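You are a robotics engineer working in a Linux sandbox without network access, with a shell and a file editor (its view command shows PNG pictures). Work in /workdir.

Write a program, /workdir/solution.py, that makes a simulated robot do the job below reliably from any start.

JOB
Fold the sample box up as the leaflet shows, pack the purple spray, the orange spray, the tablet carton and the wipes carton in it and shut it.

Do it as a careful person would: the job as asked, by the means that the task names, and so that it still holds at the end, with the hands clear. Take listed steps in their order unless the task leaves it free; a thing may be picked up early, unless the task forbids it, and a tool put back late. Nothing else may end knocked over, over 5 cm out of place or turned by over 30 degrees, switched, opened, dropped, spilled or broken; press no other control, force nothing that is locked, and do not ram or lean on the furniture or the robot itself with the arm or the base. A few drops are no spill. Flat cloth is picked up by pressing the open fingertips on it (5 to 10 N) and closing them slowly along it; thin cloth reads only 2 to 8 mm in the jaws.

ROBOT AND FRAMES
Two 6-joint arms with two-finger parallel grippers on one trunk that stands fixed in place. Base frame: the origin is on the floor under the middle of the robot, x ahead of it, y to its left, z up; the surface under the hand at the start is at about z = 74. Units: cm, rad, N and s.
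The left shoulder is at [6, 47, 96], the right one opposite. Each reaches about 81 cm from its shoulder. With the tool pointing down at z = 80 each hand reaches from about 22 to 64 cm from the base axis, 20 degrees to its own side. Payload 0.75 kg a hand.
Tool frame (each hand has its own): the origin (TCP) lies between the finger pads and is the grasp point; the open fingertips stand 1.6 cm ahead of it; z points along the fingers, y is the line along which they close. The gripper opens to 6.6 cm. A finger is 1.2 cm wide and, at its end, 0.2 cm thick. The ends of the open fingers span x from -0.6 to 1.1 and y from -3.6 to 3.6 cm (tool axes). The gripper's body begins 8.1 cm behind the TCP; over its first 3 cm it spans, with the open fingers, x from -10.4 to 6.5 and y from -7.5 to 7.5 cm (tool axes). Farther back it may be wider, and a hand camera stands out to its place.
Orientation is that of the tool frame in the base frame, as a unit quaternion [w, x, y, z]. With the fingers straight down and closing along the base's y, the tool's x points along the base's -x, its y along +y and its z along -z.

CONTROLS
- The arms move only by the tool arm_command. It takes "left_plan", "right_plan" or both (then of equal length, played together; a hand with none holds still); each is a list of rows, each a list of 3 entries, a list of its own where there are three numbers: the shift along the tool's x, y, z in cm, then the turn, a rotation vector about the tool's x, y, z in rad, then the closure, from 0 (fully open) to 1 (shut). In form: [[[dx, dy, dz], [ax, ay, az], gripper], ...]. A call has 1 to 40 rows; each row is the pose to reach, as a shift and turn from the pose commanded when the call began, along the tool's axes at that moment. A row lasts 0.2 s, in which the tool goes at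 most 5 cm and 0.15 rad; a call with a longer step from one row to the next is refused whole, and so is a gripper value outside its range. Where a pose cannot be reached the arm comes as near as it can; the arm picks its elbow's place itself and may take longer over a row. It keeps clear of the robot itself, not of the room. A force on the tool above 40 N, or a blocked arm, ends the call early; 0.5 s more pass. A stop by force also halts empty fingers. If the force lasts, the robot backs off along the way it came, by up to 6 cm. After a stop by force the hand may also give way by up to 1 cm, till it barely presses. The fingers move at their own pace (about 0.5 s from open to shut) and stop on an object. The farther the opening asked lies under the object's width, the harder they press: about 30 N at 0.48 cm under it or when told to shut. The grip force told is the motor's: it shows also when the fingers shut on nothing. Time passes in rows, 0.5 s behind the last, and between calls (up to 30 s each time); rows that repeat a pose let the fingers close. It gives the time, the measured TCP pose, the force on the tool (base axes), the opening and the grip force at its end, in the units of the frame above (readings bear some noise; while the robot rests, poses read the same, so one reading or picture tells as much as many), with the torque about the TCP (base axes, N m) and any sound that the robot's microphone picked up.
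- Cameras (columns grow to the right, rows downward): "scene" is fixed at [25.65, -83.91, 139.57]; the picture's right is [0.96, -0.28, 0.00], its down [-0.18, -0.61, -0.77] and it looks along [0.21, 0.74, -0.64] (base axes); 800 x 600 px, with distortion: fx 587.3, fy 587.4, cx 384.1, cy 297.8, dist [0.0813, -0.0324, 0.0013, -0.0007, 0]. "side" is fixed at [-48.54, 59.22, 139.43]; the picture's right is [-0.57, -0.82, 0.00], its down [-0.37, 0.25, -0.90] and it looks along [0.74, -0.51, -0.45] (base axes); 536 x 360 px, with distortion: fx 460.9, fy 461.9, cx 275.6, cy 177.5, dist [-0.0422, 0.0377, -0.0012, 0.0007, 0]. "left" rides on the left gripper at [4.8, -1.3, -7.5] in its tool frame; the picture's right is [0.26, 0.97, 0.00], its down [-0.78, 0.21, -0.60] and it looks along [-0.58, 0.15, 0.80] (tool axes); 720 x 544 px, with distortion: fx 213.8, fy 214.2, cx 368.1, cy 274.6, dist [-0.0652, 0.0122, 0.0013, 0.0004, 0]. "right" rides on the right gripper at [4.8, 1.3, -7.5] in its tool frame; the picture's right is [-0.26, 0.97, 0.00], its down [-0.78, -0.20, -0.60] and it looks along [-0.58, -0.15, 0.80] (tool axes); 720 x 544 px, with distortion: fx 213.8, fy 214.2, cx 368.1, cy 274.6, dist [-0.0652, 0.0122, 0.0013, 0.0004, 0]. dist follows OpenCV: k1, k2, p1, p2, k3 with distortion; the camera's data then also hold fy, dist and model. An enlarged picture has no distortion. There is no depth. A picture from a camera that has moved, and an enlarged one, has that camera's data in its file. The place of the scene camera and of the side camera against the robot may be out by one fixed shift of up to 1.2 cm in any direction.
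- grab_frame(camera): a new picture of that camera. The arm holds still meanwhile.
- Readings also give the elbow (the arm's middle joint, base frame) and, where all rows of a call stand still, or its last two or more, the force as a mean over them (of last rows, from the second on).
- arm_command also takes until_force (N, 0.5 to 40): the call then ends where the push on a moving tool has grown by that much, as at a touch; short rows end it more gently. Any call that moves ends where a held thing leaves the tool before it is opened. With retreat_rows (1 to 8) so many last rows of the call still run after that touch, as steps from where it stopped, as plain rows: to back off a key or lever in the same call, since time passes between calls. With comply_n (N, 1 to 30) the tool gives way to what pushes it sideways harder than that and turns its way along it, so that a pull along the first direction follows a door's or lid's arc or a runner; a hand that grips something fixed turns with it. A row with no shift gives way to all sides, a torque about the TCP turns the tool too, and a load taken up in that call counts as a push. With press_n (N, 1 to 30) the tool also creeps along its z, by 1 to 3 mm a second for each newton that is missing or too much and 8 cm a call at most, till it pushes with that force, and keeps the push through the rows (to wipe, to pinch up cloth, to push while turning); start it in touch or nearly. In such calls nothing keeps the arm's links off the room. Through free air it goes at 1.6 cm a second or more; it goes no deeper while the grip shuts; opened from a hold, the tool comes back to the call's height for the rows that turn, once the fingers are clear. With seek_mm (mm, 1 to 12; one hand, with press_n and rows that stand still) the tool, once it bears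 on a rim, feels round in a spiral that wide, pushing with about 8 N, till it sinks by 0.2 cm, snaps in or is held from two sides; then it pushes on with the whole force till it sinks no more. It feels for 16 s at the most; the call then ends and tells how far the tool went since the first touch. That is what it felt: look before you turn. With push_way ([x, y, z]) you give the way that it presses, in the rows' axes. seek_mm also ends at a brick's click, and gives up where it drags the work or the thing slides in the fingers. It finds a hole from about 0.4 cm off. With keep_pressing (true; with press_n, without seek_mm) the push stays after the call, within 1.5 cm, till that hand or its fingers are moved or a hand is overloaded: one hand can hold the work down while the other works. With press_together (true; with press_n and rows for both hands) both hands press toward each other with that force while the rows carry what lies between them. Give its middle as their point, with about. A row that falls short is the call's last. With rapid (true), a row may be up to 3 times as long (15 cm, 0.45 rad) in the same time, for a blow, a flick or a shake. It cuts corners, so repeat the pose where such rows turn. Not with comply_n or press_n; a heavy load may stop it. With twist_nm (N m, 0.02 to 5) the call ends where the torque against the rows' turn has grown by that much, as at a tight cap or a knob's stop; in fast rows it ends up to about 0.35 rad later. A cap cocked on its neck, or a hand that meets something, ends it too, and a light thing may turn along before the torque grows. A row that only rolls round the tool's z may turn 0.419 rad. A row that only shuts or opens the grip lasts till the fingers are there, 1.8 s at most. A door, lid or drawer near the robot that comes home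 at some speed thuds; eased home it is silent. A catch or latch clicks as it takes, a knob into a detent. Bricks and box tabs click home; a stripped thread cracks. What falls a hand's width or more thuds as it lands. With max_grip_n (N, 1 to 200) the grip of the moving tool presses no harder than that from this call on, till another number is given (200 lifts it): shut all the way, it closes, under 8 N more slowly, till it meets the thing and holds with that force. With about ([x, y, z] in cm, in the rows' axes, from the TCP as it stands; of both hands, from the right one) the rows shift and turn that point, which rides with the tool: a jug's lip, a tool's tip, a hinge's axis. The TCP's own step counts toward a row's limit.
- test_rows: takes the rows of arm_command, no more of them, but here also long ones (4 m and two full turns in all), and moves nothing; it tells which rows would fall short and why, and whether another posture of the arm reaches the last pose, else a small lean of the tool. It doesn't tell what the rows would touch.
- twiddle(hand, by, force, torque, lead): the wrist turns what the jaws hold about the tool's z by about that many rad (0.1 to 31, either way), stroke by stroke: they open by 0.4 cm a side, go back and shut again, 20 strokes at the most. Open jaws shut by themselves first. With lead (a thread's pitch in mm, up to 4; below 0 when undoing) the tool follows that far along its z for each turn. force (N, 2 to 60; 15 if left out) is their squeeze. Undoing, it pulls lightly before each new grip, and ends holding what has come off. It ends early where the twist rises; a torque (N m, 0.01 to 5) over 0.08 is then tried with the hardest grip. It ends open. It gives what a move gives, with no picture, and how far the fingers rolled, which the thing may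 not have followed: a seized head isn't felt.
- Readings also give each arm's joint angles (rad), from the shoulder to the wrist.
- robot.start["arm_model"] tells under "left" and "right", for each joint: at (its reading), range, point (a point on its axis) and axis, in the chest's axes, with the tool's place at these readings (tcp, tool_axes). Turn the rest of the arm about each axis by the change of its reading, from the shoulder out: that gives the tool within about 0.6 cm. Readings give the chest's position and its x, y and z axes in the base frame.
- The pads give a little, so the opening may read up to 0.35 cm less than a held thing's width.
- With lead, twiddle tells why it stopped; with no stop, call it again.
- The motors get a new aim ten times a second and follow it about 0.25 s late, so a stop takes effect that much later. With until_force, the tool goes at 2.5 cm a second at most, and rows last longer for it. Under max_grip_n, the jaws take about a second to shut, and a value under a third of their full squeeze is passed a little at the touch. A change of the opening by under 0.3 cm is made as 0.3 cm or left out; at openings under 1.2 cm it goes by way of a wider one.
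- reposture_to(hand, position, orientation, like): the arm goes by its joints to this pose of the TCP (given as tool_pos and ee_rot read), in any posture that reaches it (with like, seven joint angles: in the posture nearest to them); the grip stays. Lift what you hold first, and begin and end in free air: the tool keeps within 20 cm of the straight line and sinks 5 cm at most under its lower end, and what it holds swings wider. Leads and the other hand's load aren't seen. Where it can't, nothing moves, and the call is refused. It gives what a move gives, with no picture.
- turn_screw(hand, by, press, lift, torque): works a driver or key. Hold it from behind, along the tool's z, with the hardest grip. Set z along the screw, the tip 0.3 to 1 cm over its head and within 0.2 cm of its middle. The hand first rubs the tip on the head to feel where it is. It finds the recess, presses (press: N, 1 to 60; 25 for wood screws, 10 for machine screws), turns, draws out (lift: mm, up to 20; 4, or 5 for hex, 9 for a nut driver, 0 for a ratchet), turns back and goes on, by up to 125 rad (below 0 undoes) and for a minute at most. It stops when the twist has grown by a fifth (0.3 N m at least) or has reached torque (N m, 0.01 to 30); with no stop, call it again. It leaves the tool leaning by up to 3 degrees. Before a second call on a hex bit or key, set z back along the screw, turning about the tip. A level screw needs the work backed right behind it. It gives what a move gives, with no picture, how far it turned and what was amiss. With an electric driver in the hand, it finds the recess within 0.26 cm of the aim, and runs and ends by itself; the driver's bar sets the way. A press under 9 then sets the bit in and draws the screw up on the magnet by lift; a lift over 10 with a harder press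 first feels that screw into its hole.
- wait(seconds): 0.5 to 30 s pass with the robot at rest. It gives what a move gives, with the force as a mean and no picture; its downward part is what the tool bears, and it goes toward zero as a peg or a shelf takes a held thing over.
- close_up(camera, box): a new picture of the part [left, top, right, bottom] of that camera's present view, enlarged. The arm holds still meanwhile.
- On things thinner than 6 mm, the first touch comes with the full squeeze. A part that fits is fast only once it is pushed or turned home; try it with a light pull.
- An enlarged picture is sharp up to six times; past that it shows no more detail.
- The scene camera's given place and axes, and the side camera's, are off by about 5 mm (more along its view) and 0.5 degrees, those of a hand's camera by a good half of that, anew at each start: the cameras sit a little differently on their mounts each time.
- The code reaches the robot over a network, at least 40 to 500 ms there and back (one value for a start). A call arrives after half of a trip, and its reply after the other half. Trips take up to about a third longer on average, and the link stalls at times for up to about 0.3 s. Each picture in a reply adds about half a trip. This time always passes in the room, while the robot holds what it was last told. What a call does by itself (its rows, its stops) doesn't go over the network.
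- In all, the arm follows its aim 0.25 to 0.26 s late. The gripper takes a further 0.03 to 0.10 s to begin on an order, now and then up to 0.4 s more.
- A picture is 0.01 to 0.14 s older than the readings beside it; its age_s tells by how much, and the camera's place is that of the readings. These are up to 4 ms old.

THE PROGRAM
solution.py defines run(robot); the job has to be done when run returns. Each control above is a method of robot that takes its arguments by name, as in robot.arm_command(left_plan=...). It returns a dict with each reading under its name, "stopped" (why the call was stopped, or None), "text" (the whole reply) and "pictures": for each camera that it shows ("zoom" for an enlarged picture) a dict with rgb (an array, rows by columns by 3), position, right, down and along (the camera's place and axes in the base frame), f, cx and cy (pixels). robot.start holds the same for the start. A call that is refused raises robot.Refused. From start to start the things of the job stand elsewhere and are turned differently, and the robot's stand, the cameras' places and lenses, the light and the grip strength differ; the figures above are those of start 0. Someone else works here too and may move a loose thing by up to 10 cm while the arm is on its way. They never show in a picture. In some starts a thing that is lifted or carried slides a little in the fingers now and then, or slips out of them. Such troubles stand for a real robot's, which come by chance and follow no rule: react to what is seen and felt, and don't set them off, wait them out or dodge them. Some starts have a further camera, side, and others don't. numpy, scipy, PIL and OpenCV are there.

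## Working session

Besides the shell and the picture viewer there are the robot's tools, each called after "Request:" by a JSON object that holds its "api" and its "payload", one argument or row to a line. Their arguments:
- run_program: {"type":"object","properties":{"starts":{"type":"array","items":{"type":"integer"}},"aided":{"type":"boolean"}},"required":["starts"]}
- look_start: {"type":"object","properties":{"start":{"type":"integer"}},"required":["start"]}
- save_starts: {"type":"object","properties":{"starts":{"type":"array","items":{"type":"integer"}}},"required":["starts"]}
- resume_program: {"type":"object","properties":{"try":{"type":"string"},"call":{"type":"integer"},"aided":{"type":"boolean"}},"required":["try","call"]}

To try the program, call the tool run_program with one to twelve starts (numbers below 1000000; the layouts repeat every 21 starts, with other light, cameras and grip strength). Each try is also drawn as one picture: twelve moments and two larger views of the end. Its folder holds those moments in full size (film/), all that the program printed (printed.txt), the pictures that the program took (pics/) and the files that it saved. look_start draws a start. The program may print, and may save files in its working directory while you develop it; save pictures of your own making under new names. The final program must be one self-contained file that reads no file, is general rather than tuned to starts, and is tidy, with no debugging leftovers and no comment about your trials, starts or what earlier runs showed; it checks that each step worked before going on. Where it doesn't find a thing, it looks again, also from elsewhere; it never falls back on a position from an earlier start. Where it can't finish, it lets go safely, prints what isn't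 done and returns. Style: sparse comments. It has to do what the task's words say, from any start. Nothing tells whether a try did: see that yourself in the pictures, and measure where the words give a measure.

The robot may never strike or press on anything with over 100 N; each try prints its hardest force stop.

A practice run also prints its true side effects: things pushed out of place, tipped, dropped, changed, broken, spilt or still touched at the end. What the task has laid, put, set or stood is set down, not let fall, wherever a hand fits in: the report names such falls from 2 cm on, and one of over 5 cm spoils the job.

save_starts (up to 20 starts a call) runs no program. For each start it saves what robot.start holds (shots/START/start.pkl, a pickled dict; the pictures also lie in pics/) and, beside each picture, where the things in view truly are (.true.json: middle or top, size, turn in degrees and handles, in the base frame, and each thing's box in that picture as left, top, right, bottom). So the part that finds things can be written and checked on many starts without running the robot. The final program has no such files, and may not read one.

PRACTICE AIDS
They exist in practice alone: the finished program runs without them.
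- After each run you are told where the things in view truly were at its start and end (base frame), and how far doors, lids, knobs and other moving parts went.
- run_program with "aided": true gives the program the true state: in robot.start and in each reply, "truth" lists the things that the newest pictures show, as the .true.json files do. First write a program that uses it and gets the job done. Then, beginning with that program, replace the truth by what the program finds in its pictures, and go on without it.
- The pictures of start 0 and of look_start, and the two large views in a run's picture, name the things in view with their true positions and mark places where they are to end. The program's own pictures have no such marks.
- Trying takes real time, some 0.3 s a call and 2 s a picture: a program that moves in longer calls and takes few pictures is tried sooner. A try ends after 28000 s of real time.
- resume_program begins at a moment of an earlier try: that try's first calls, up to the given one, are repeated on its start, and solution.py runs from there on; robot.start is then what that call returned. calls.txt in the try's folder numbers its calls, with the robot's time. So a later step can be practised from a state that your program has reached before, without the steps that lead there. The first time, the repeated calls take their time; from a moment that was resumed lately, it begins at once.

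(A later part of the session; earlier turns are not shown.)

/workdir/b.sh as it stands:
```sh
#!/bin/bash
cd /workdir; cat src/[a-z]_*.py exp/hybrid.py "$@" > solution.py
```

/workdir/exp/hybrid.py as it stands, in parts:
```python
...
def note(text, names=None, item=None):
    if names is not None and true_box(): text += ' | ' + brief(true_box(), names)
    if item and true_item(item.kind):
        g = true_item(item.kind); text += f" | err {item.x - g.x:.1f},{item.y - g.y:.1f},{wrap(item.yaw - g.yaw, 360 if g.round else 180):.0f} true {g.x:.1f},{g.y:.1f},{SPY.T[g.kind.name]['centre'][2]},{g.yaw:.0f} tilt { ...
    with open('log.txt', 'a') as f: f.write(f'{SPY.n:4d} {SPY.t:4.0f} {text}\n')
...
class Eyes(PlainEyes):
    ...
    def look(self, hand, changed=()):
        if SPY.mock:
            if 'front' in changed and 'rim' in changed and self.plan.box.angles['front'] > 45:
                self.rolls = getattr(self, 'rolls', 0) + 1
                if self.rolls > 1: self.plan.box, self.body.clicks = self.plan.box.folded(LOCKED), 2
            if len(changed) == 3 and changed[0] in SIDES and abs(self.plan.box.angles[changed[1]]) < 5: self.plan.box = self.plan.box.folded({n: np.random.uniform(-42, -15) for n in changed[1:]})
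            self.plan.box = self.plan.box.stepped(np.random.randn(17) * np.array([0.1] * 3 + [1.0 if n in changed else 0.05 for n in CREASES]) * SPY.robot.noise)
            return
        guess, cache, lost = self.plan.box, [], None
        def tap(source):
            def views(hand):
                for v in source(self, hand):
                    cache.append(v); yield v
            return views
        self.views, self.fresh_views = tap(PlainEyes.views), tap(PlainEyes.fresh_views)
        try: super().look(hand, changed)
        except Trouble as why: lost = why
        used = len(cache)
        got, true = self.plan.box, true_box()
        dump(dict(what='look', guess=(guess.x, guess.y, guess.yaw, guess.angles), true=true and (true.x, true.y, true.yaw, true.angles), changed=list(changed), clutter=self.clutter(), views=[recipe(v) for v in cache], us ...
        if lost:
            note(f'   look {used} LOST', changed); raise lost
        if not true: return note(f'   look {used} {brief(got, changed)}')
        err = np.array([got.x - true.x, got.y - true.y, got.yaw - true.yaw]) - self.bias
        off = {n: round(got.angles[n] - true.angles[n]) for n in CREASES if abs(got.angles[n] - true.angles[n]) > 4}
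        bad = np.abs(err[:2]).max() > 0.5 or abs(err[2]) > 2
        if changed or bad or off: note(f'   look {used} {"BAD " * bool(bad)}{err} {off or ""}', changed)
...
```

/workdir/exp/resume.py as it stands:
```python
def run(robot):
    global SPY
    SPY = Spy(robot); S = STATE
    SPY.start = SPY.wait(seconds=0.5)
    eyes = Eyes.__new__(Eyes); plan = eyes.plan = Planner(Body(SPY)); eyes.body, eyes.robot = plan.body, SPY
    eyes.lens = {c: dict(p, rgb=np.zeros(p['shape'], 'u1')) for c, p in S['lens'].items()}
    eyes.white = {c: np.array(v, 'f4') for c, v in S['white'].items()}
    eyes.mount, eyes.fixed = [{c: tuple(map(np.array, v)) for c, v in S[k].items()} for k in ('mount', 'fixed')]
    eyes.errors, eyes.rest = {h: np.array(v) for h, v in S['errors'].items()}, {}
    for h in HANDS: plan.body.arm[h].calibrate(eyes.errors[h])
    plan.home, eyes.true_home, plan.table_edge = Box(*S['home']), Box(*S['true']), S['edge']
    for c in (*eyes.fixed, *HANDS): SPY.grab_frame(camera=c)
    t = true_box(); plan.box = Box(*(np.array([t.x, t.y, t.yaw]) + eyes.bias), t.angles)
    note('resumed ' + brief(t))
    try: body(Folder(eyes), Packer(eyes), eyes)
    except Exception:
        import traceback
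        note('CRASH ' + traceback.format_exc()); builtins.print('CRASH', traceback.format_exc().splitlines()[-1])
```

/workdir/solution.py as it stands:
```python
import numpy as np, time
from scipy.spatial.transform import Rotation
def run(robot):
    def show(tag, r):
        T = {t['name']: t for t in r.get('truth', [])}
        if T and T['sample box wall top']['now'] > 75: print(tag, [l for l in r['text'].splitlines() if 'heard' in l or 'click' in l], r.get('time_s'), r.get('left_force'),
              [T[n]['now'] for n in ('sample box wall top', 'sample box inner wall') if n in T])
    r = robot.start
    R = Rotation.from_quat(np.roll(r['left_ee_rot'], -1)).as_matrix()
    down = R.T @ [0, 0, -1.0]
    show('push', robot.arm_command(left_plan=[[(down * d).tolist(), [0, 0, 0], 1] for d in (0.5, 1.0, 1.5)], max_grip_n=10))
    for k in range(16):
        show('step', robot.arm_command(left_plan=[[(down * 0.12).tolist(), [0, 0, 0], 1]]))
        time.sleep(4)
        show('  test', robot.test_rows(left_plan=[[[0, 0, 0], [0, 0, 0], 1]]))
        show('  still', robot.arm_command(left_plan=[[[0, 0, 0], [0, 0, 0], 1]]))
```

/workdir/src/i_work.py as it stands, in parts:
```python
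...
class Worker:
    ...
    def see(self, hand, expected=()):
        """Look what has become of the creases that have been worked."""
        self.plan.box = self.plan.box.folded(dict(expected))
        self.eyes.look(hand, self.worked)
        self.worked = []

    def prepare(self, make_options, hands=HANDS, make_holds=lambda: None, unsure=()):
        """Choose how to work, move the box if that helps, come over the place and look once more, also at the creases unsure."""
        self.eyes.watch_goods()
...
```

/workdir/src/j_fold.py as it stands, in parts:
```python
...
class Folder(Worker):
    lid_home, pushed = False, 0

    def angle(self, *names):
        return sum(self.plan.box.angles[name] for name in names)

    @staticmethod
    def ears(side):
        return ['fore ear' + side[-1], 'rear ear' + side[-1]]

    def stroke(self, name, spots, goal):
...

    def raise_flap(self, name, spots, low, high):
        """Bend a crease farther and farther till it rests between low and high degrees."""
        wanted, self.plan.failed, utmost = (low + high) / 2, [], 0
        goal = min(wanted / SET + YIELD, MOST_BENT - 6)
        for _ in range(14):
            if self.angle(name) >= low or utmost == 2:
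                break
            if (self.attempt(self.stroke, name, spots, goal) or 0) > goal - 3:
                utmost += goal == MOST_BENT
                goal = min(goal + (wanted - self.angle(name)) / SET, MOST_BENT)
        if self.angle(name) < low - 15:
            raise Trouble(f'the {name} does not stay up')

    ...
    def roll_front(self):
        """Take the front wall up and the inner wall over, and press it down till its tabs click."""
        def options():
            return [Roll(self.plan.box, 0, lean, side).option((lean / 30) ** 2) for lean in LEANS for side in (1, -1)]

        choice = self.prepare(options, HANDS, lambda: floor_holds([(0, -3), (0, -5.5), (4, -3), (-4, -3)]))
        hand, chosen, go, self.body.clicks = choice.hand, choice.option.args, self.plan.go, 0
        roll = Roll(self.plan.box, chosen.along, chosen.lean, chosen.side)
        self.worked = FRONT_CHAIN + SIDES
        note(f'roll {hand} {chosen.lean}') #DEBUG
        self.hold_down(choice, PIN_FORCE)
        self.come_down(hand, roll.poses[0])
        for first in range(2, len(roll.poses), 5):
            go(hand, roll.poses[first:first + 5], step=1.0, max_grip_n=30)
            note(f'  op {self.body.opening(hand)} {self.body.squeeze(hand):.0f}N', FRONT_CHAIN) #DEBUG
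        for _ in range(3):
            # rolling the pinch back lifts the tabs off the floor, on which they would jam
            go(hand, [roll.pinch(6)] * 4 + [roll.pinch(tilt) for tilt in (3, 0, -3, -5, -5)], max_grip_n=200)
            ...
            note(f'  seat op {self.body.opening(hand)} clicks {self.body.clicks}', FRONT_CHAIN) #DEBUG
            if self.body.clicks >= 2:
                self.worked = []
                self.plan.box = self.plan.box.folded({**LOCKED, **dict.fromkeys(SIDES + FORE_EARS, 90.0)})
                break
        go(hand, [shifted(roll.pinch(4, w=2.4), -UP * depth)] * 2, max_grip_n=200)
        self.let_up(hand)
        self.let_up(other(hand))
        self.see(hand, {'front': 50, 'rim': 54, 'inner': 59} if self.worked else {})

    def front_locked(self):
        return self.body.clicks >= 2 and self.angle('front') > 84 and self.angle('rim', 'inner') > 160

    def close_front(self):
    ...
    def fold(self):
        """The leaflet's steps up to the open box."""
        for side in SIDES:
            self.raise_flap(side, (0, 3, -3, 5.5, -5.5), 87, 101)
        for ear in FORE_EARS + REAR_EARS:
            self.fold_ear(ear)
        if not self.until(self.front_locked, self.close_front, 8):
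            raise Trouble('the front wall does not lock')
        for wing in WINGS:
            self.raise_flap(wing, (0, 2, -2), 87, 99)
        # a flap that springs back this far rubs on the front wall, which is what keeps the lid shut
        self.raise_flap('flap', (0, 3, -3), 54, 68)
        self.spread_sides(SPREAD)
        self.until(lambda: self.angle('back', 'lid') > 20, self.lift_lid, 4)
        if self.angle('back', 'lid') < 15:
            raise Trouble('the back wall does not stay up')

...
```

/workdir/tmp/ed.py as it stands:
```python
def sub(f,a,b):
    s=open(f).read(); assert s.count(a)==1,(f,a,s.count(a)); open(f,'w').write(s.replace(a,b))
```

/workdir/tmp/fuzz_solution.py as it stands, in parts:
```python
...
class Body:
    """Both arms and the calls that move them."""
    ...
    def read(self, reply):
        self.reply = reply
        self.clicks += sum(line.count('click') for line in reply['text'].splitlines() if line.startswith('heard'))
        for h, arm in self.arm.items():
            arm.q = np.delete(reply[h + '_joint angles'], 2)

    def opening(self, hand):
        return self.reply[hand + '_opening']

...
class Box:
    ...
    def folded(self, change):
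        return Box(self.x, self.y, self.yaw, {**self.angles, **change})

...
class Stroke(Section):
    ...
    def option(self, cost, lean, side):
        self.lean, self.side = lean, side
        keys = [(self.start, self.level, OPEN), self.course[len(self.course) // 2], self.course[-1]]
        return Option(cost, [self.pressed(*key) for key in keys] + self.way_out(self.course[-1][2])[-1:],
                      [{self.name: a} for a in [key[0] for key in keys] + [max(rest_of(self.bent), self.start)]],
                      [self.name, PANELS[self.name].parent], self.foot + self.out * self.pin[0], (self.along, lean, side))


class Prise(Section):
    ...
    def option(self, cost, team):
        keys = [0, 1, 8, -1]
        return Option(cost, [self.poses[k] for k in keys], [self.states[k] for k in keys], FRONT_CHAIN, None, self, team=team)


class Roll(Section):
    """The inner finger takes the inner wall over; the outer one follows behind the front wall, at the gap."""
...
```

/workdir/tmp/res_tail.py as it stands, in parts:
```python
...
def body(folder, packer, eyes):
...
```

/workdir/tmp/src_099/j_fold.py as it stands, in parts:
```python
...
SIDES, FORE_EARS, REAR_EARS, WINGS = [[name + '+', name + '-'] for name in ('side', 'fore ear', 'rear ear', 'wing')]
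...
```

```bash
cd /workdir && cat > tmp/e1.py <<'E'
from ed import sub
f = 'src/j_fold.py'
sub(f, "    lid_home, pushed = False, 0\n", "    tabs_home, lid_home, pushed = False, False, 0\n")
sub(f, '''    def raise_flap(self, name, spots, low, high):
        """Bend a crease farther and farther till it rests between low and high degrees."""''',
'''    def raise_flap(self, name, spots, low, high, most=MOST_BENT):
        """Bend a crease farther and farther, up to most, till it rests between low and high degrees."""''')
sub(f, '''                utmost += goal == MOST_BENT
                goal = min(goal + (wanted - self.angle(name)) / SET, MOST_BENT)''', '''                utmost += goal == most
                goal = min(goal + (wanted - self.angle(name)) / SET, most)''')
sub(f, "self.raise_flap('flap', (0, 3, -3), 54, 68)", "self.raise_flap('flap', (0, 3, -3), 54, 68, 116)")
sub(f, '''        hand, chosen, go, self.body.clicks = choice.hand, choice.option.args, self.plan.go, 0
        roll = Roll(self.plan.box, chosen.along, chosen.lean, chosen.side)
        self.worked = FRONT_CHAIN + SIDES
''', '''        hand, chosen, go, stood = choice.hand, choice.option.args, self.plan.go, self.angle('front') > 84
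        roll = Roll(self.plan.box, chosen.along, chosen.lean, chosen.side)
        self.worked, self.tabs_home, self.body.clicks = FRONT_CHAIN + SIDES, False, 0
''')
sub(f, '''                self.worked = []
                self.plan.box = self.plan.box.folded({**LOCKED, **dict.fromkeys(SIDES + FORE_EARS, 90.0)})
                break
''', '''                self.count_locked()
                break
        tight = self.body.opening(hand) < 1.05
''')
sub(f, '''        self.see(hand, {'front': 50, 'rim': 54, 'inner': 59} if self.worked else {})

    def front_locked(self):
        return self.body.clicks >= 2 and self.angle('front') > 84 and self.angle('rim', 'inner') > 160
''', '''        self.see(hand, {} if self.tabs_home else {'front': 50, 'rim': 54, 'inner': 59})
        # a click can go unheard; a wall that lies tight and has twice stayed up when let go is locked too
        if stood and tight and self.angle('front') > 84:
            self.count_locked()

    def count_locked(self):
        self.worked, self.tabs_home = [], True
        self.plan.box = self.plan.box.folded({**LOCKED, **dict.fromkeys(SIDES + FORE_EARS, 90.0)})

    def front_locked(self):
        return self.tabs_home and self.angle('front') > 84 and self.angle('rim', 'inner') > 160
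''')
sub('exp/hybrid.py', "if self.rolls > 1: self.plan.box, self.body.clicks = self.plan.box.folded(LOCKED), 2", "if self.rolls > 1: self.plan.box = self.plan.box.folded(LOCKED)")
E
cd tmp && python3 -c "
import os; os.chdir('..'); import sys; sys.path.insert(0,'tmp'); exec(open('tmp/e1.py').read())"; cd ..; ./b.sh; cat mocks.sh; grep -n 'opening' mock.py exp/*.py 2>/dev/null | head; sed -n 1,173p src/i_work.py
```

```text
#!/bin/bash
cd /workdir; echo "$@" | tr ' ' '\n' | OMP_NUM_THREADS=1 OPENBLAS_NUM_THREADS=1 xargs -P 2 -I{} sh -c 'echo "{}: $(python3 mock.py {} 2>&1 | tail -3 | cut -c1-150 | tr "\n" " ") drags $(grep -c " drag " /tmp/mk/{}/log.txt) puts $(grep -c " put " /tmp/mk/{}/log.txt) !! $(grep -c "!!" /tmp/mk/{}/log.txt)"'
mock.py:16:            r.update({h+'_tool_pos':p.tolist(),h+'_ee_rot':quat(R),h+'_joint angles':np.insert(q,2,0).tolist(),h+'_force':[0,0,0],h+'_ft_torque':[0,0,0],h+'_opening':6.6*(1-s.g[h]),h+'_finger_force':0})
exp/bot.py:42:        t=truth(s.last).get('sample box'); print(tag,h[0],p-c[0],'F',np.round(s.last[h+'_force']),'op',s.last[h+'_opening'],s.last[h+'_finger_force'],s.angles(),*([t['centre'],t['yaw'],t['tilt']] if t else []))
exp/e10.py:13:    op=b.last['right_opening']; p,Rn=b.pose('right')
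exp/e10.py:17:        R=Rf(a); op=b.last['right_opening']
exp/e10.py:19:        print(a,a1,ang(b,'left side'),b.last['right_opening'],b.last['right_finger_force'])
exp/e10.py:20:        if b.last['right_opening']<op-.8: break
exp/e10.py:22:    g=1-b.last['right_opening']/6.6
exp/e12.py:14:        op=b.last['right_opening']; p,Rn=b.pose('right')
exp/e12.py:18:            R=Rf(a); op=b.last['right_opening']
exp/e12.py:20:            out.append((a,a1,b.last['right_opening'],b.last['right_finger_force']))
# ---------------------------------------------------------------- working on the box

class Worker:
    """What folding and packing have in common: getting ready, pressing, moving the box and getting over a failed move."""

    def __init__(self, eyes):
        self.eyes, self.plan, self.body = eyes, eyes.plan, eyes.body
        self.chosen, self.worked = (HANDS[1], DOWN), []

    def see(self, hand, expected=()):
        """Look what has become of the creases that have been worked."""
        self.plan.box = self.plan.box.folded(dict(expected))
        self.eyes.look(hand, self.worked)
        self.worked = []

    def prepare(self, make_options, hands=HANDS, make_holds=lambda: None, unsure=()):
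        """Choose how to work, move the box if that helps, come over the place and look once more, also at the creases unsure."""
        self.eyes.watch_goods()
        self.plan.barred = []
        for drags_left in range(3, -3, -1):
            choice = self.plan.choose(make_options(), hands, make_holds(), drags_left > 0)
            if choice.place is not self.plan.box:
                self.drag(choice.place)
                self.plan.barred += [choice.place] * (drags_left < 3)
                continue
            before, self.chosen = self.plan.box, (choice.hand, choice.option.poses[0].R)
            if choice.hold:
                self.plan.come_over(other(choice.hand), choice.hold.poses[0])
            else:
                self.plan.park(other(choice.hand))
            self.plan.come_over(choice.hand, choice.option.poses[0])
            self.worked = list(unsure)
            self.see(choice.hand)
            if (np.linalg.norm(self.plan.box.origin - before.origin) < 1.0
                    and all(abs(self.plan.box.angles[name] - before.angles[name]) < 8 for name in unsure)):
                self.plan.come_over(choice.hand, choice.option.poses[0])
                if choice.hold:
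                    self.plan.come_over(other(choice.hand), choice.hold.poses[0])
                return choice
        raise Trouble('the box does not stay where it is put')

    def attempt(self, action, *args):
        """Do a step; if it goes wrong, get both hands clear and look again."""
        try:
            return action(*args)
        except Trouble as why:
            print(why)
            self.plan.platform += 1.5 * ("robot's body" in str(why))
            self.plan.caution = min(self.plan.caution + 0.7 * ('passed its limit' in str(why)), 4.0)
            self.plan.failed.append(self.chosen)
            for hand in (self.chosen[0], other(self.chosen[0])):
                self.get_clear(hand)
            self.see(self.chosen[0])

    def until(self, done, action, tries):
        self.plan.failed = []
        for _ in range(tries):
            if done():
                return True
            self.attempt(action)
        return done()

    def get_clear(self, hand):
        """Go back along the way that the hand has come, then up."""
        arm = self.body.arm[hand]
        trail = arm.trail
        for _ in range(4):
            self.body.rezero(hand)
            here = self.body.pose(hand)
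            apart = [np.linalg.norm(a.p - here.p) + 10 * angle_between(a, here) for a in trail]
            trail = trail[:np.argmin(apart)] if trail else []
            back = [here] + [a._replace(w=max(a.w, here.w), push=np.multiply(a.push, 0.5)) for a in trail[::-2]]
            try:
                return self.body.move({hand: back + [lifted(back[-1], TABLE + self.plan.clear_height())]})
            except Trouble as why:
                print(why)
            finally:
                arm.trail = []

    def come_down(self, hand, pose, stop=0.8):
        self.body.arm[hand].trail = []
        self.plan.go(hand, [self.plan.hover(pose), shifted(pose, UP * (stop + 1.5)), shifted(pose, UP * stop)], 3.0)

    def too_high(self, hand):
        """How much higher the fingertips are than they were asked to be."""
        want = self.body.arm[hand].want
        return hand_corners(self.body.pose(hand)._replace(w=want.w))[:, 2].min() - hand_corners(want)[:, 2].min()

    def astray(self, hand):
        """How far sideways the fingertips are from where they were asked to be."""
        here, want = self.body.pose(hand), self.body.arm[hand].want
        return (here.p - want.p + (here.R - want.R)[:, 2] * TIP_Z) * [1, 1, 0]

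    def feel(self, hand, way):
        """Go that way, feel for what is under its end and shift the hand's next poses to suit."""
        self.plan.go(hand, [shifted(pose, 0) for pose in way] + [way[-1]._replace(push=-UP * 7)], step=0.5)
        note(f'   miss {hand} {self.too_high(hand):.2f} {self.astray(hand)[:2]}') #DEBUG
        if self.too_high(hand) > 0.75:
            raise Stopped(f'the {hand} hand has come down on something')
        self.plan.nudge[hand] = np.clip(self.too_high(hand), -0.45, 0.45)

    def press(self, hand, pose, force, wide=None):
        """Press on the card under a pose; the hand may come down more widely open."""
        self.come_down(hand, wide or pose, 0.5 if wide else 0.8)
        self.feel(hand, [shifted(pose, UP * 0.3)] * 2 * bool(wide) + [pose])
        self.plan.go(hand, [pose._replace(push=-UP * force)], step=0.5)
        if self.too_high(hand) < -0.6:
            raise Stopped(f'there is no card under the {hand} hand')

    def hold_down(self, choice, force=HOLD_FORCE):
        self.press(other(choice.hand), choice.hold.poses[0], force)

    def let_up(self, hand):
        pose = self.body.arm[hand].want
        self.body.arm[hand].trail = []
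        self.body.move({hand: [shifted(pose, UP * 0.6), lifted(pose, TABLE + self.plan.clear_height())]}, 3.0)
        self.body.arm[hand].trail = []

    def wall_grips(self, marks, tilt):
        """In a box that holds goods the fingers open less widely and stay higher up."""
        return wall_grips(marks, tilt, *(2.6, 2.8) * bool(self.plan.packed))

    def drag(self, place):
        """Move the box by a raised wall or, as long as there is none, by pressing on its floor."""
        box, walls = self.plan.box, self.plan.raised_walls()
        grips = self.wall_grips(walls, -SPREAD * (box.angles['front'] > 80)) if walls else [
            Option((lean / 30) ** 2, [standing(UP * CARD, about(UP, spin) @ about(EY, lean) @ DOWN, 5.0)._replace(push=-UP * 9)], [{}])
            for spin, lean in itertools.product(range(0, 360, 45), LEANS)]
        options = [grip._replace(poses=[grip.poses[0], box.local_pose(place.poses(grip.poses)[0])]) for grip in grips]
        choice = self.plan.search(options, HANDS, None, [box], {})[1]
        if not choice:
            return self.plan.barred.append(place)
        hand, option, *_ = choice
        start, self.chosen = option.poses[0], (hand, option.poses[0].R)
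        self.plan.park(other(hand))
        self.plan.come_over(hand, start)
        self.see(hand)
        self.plan.come_over(hand, start)
        end = self.plan.box.local_pose(place.poses([start])[0])
        if walls:
            self.worked = ['side' + option.team] if self.plan.box.angles['front'] < 80 else []
            self.come_down(hand, start)
            self.plan.go(hand, [start] + [start._replace(w=0.0)] * 2 + [end._replace(w=0.0)] * 2 + [end] * 2, 1.5, max_grip_n=200)
        else:
            self.press(hand, start, 9)
            self.plan.go(hand, [end], step=1.0)
        self.plan.box = Box(place.x, place.y, place.yaw, self.plan.box.angles)
        self.let_up(hand)
        self.see(hand)
        note(f' drag {hand} to ({place.x:.1f},{place.y:.1f},{place.yaw:.0f})', ['side+', 'side-']) #DEBUG

    def pushes(self):
        return [Push(self.plan.box, lean, side, tilt).option((lean / 30) ** 2 + (tilt + 55) / 20)
                for lean in LEANS[:7] for side in (1, -1) for tilt in (-55, -45)]

    def tucks(self):
        return [Tuck(self.plan.box, lean, side, tilt).option((lean / 30) ** 2 + abs(tilt + 46) / 10)
                for lean in LEANS[:7] for side in (1, -1) for tilt in (-46, -54)]

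    def place_box(self):
        """Move the box to where it can be both packed and shut."""
        reaches = [[Option((lean / 13) ** 2, [standing(np.array([0, -5.7, 0.85]), R)], [{}]) for lean, R in attitudes((0, 12, 24))]]
        reaches += [[Option((lean / 35) ** 2, [standing(np.array([x, 3.4, 0.85]), about(UP, spin) @ about(EY, lean) @ DOWN, 5.0)], [{}])
                     for spin in range(0, 360, 90) for lean in LEANS[:5]] for x in (-3.7, 3.7)]
        self.eyes.watch_goods()
        self.plan.barred = []
        for _ in range(4):
            place = self.plan.choose(self.pushes(), ['right'], self.tucks(), besides=reaches).place
            if place is self.plan.box:
                break
            self.drag(place)
```

```bash
cd /workdir && cat mkres.py; ./mocks.sh 3 12 16 2>&1 | cut -c1-200; sed -n 890,915p runs/114_start96/calls.txt | tr '\n' ';'
```

```text
"""mkres.py RUN_DIR body.py : solution.py that restores the survey's results and runs body(folder, packer, eyes)"""
import sys,subprocess,base64,pickle,json
from tmp.d import *
d='runs/'+sys.argv[1]
S=[e for e in load(d) if e['what']=='survey'][0]
lens={os.path.basename(p)[4:-4]:picture(p) for p in sorted(glob.glob(d+'/pics/000_*.png'))}
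start=pickle.load(open(f"shots/{int(sys.argv[1].split('start')[1])%21}/start.pkl",'rb'))
white={c:white_of(p).tolist() for c,p in lens.items()}
mount={}
for hand in HANDS:
    R,p=Rotation.from_quat(np.roll(start[hand+'_ee_rot'],-1)).as_matrix(),start['pictures'][hand]
    mount[hand]=((R.T@camera_axes(p)).tolist(),(np.subtract(p['position'],start[hand+'_tool_pos'])@R).tolist())
st=dict(lens={c:dict(f=p['f'],cx=p['cx'],cy=p['cy'],shape=p['rgb'].shape) for c,p in lens.items()},white=white,mount=mount,
        errors={h:v.tolist() for h,v in S['errors'].items()},fixed={c:(R.tolist(),t.tolist()) for c,(R,t) in S['fixed'].items()},
        home=[float(S['home'][k]) for k in('x','y','yaw')],true=[float(S['truth'][k]) for k in('x','y','yaw')],edge=float(S['edge']))
open('tmp/res_tail.py','w').write(f'\nSTATE = {st!r}\n'+open('exp/resume.py').read()+open(sys.argv[2]).read())
subprocess.run(['./b.sh','tmp/res_tail.py'])
12: the box is folded, packed and shut mock ok 1520.7999999999986 609  drags 6 puts 4 !! 1
3: the box is folded, packed and shut mock ok 1589.3999999999985 630  drags 8 puts 4 !! 1
16: the box is folded, packed and shut mock ok 1510.9999999999993 602  drags 5 puts 4 !! 1
890 1210.0 s test_rows;891 1211.4 s arm_command;892 1211.7 s test_rows;893 1213.6 s arm_command;894 1214.0 s test_rows;895 1215.6 s arm_command;896 1216.0 s test_rows;897 1218.4 s arm_command;898 1218.7 s grab_frame;899 1219.2 s grab_frame;900 1222.3 s grab_frame;901 1222.8 s grab_frame;902 1226.9 s reposture_to;903 1227.2 s test_rows;904 1228.5 s arm_command;905 1229.5 s reposture_to;906 1229.8 s test_rows;907 1232.9 s arm_command;908 1233.2 s grab_frame;909 1234.5 s reposture_to;910 1234.8 s test_rows;911 1236.0 s arm_command;912 1237.0 s reposture_to;913 1237.3 s test_rows;914 1238.5 s arm_command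;915 1238.9 s test_rows;
```

```bash
cd /workdir && cat > tmp/deaf.py <<'E'

plain_read = Body.read
def deaf_read(self, reply):
    plain_read(self, reply)
    if self.clicks: note(f'  unheard {self.clicks}')
    self.clicks = 0
Body.read = deaf_read
E
./b.sh tmp/deaf.py; cp solution.py tmp/sol_122.py
```

```text
(no output)
```

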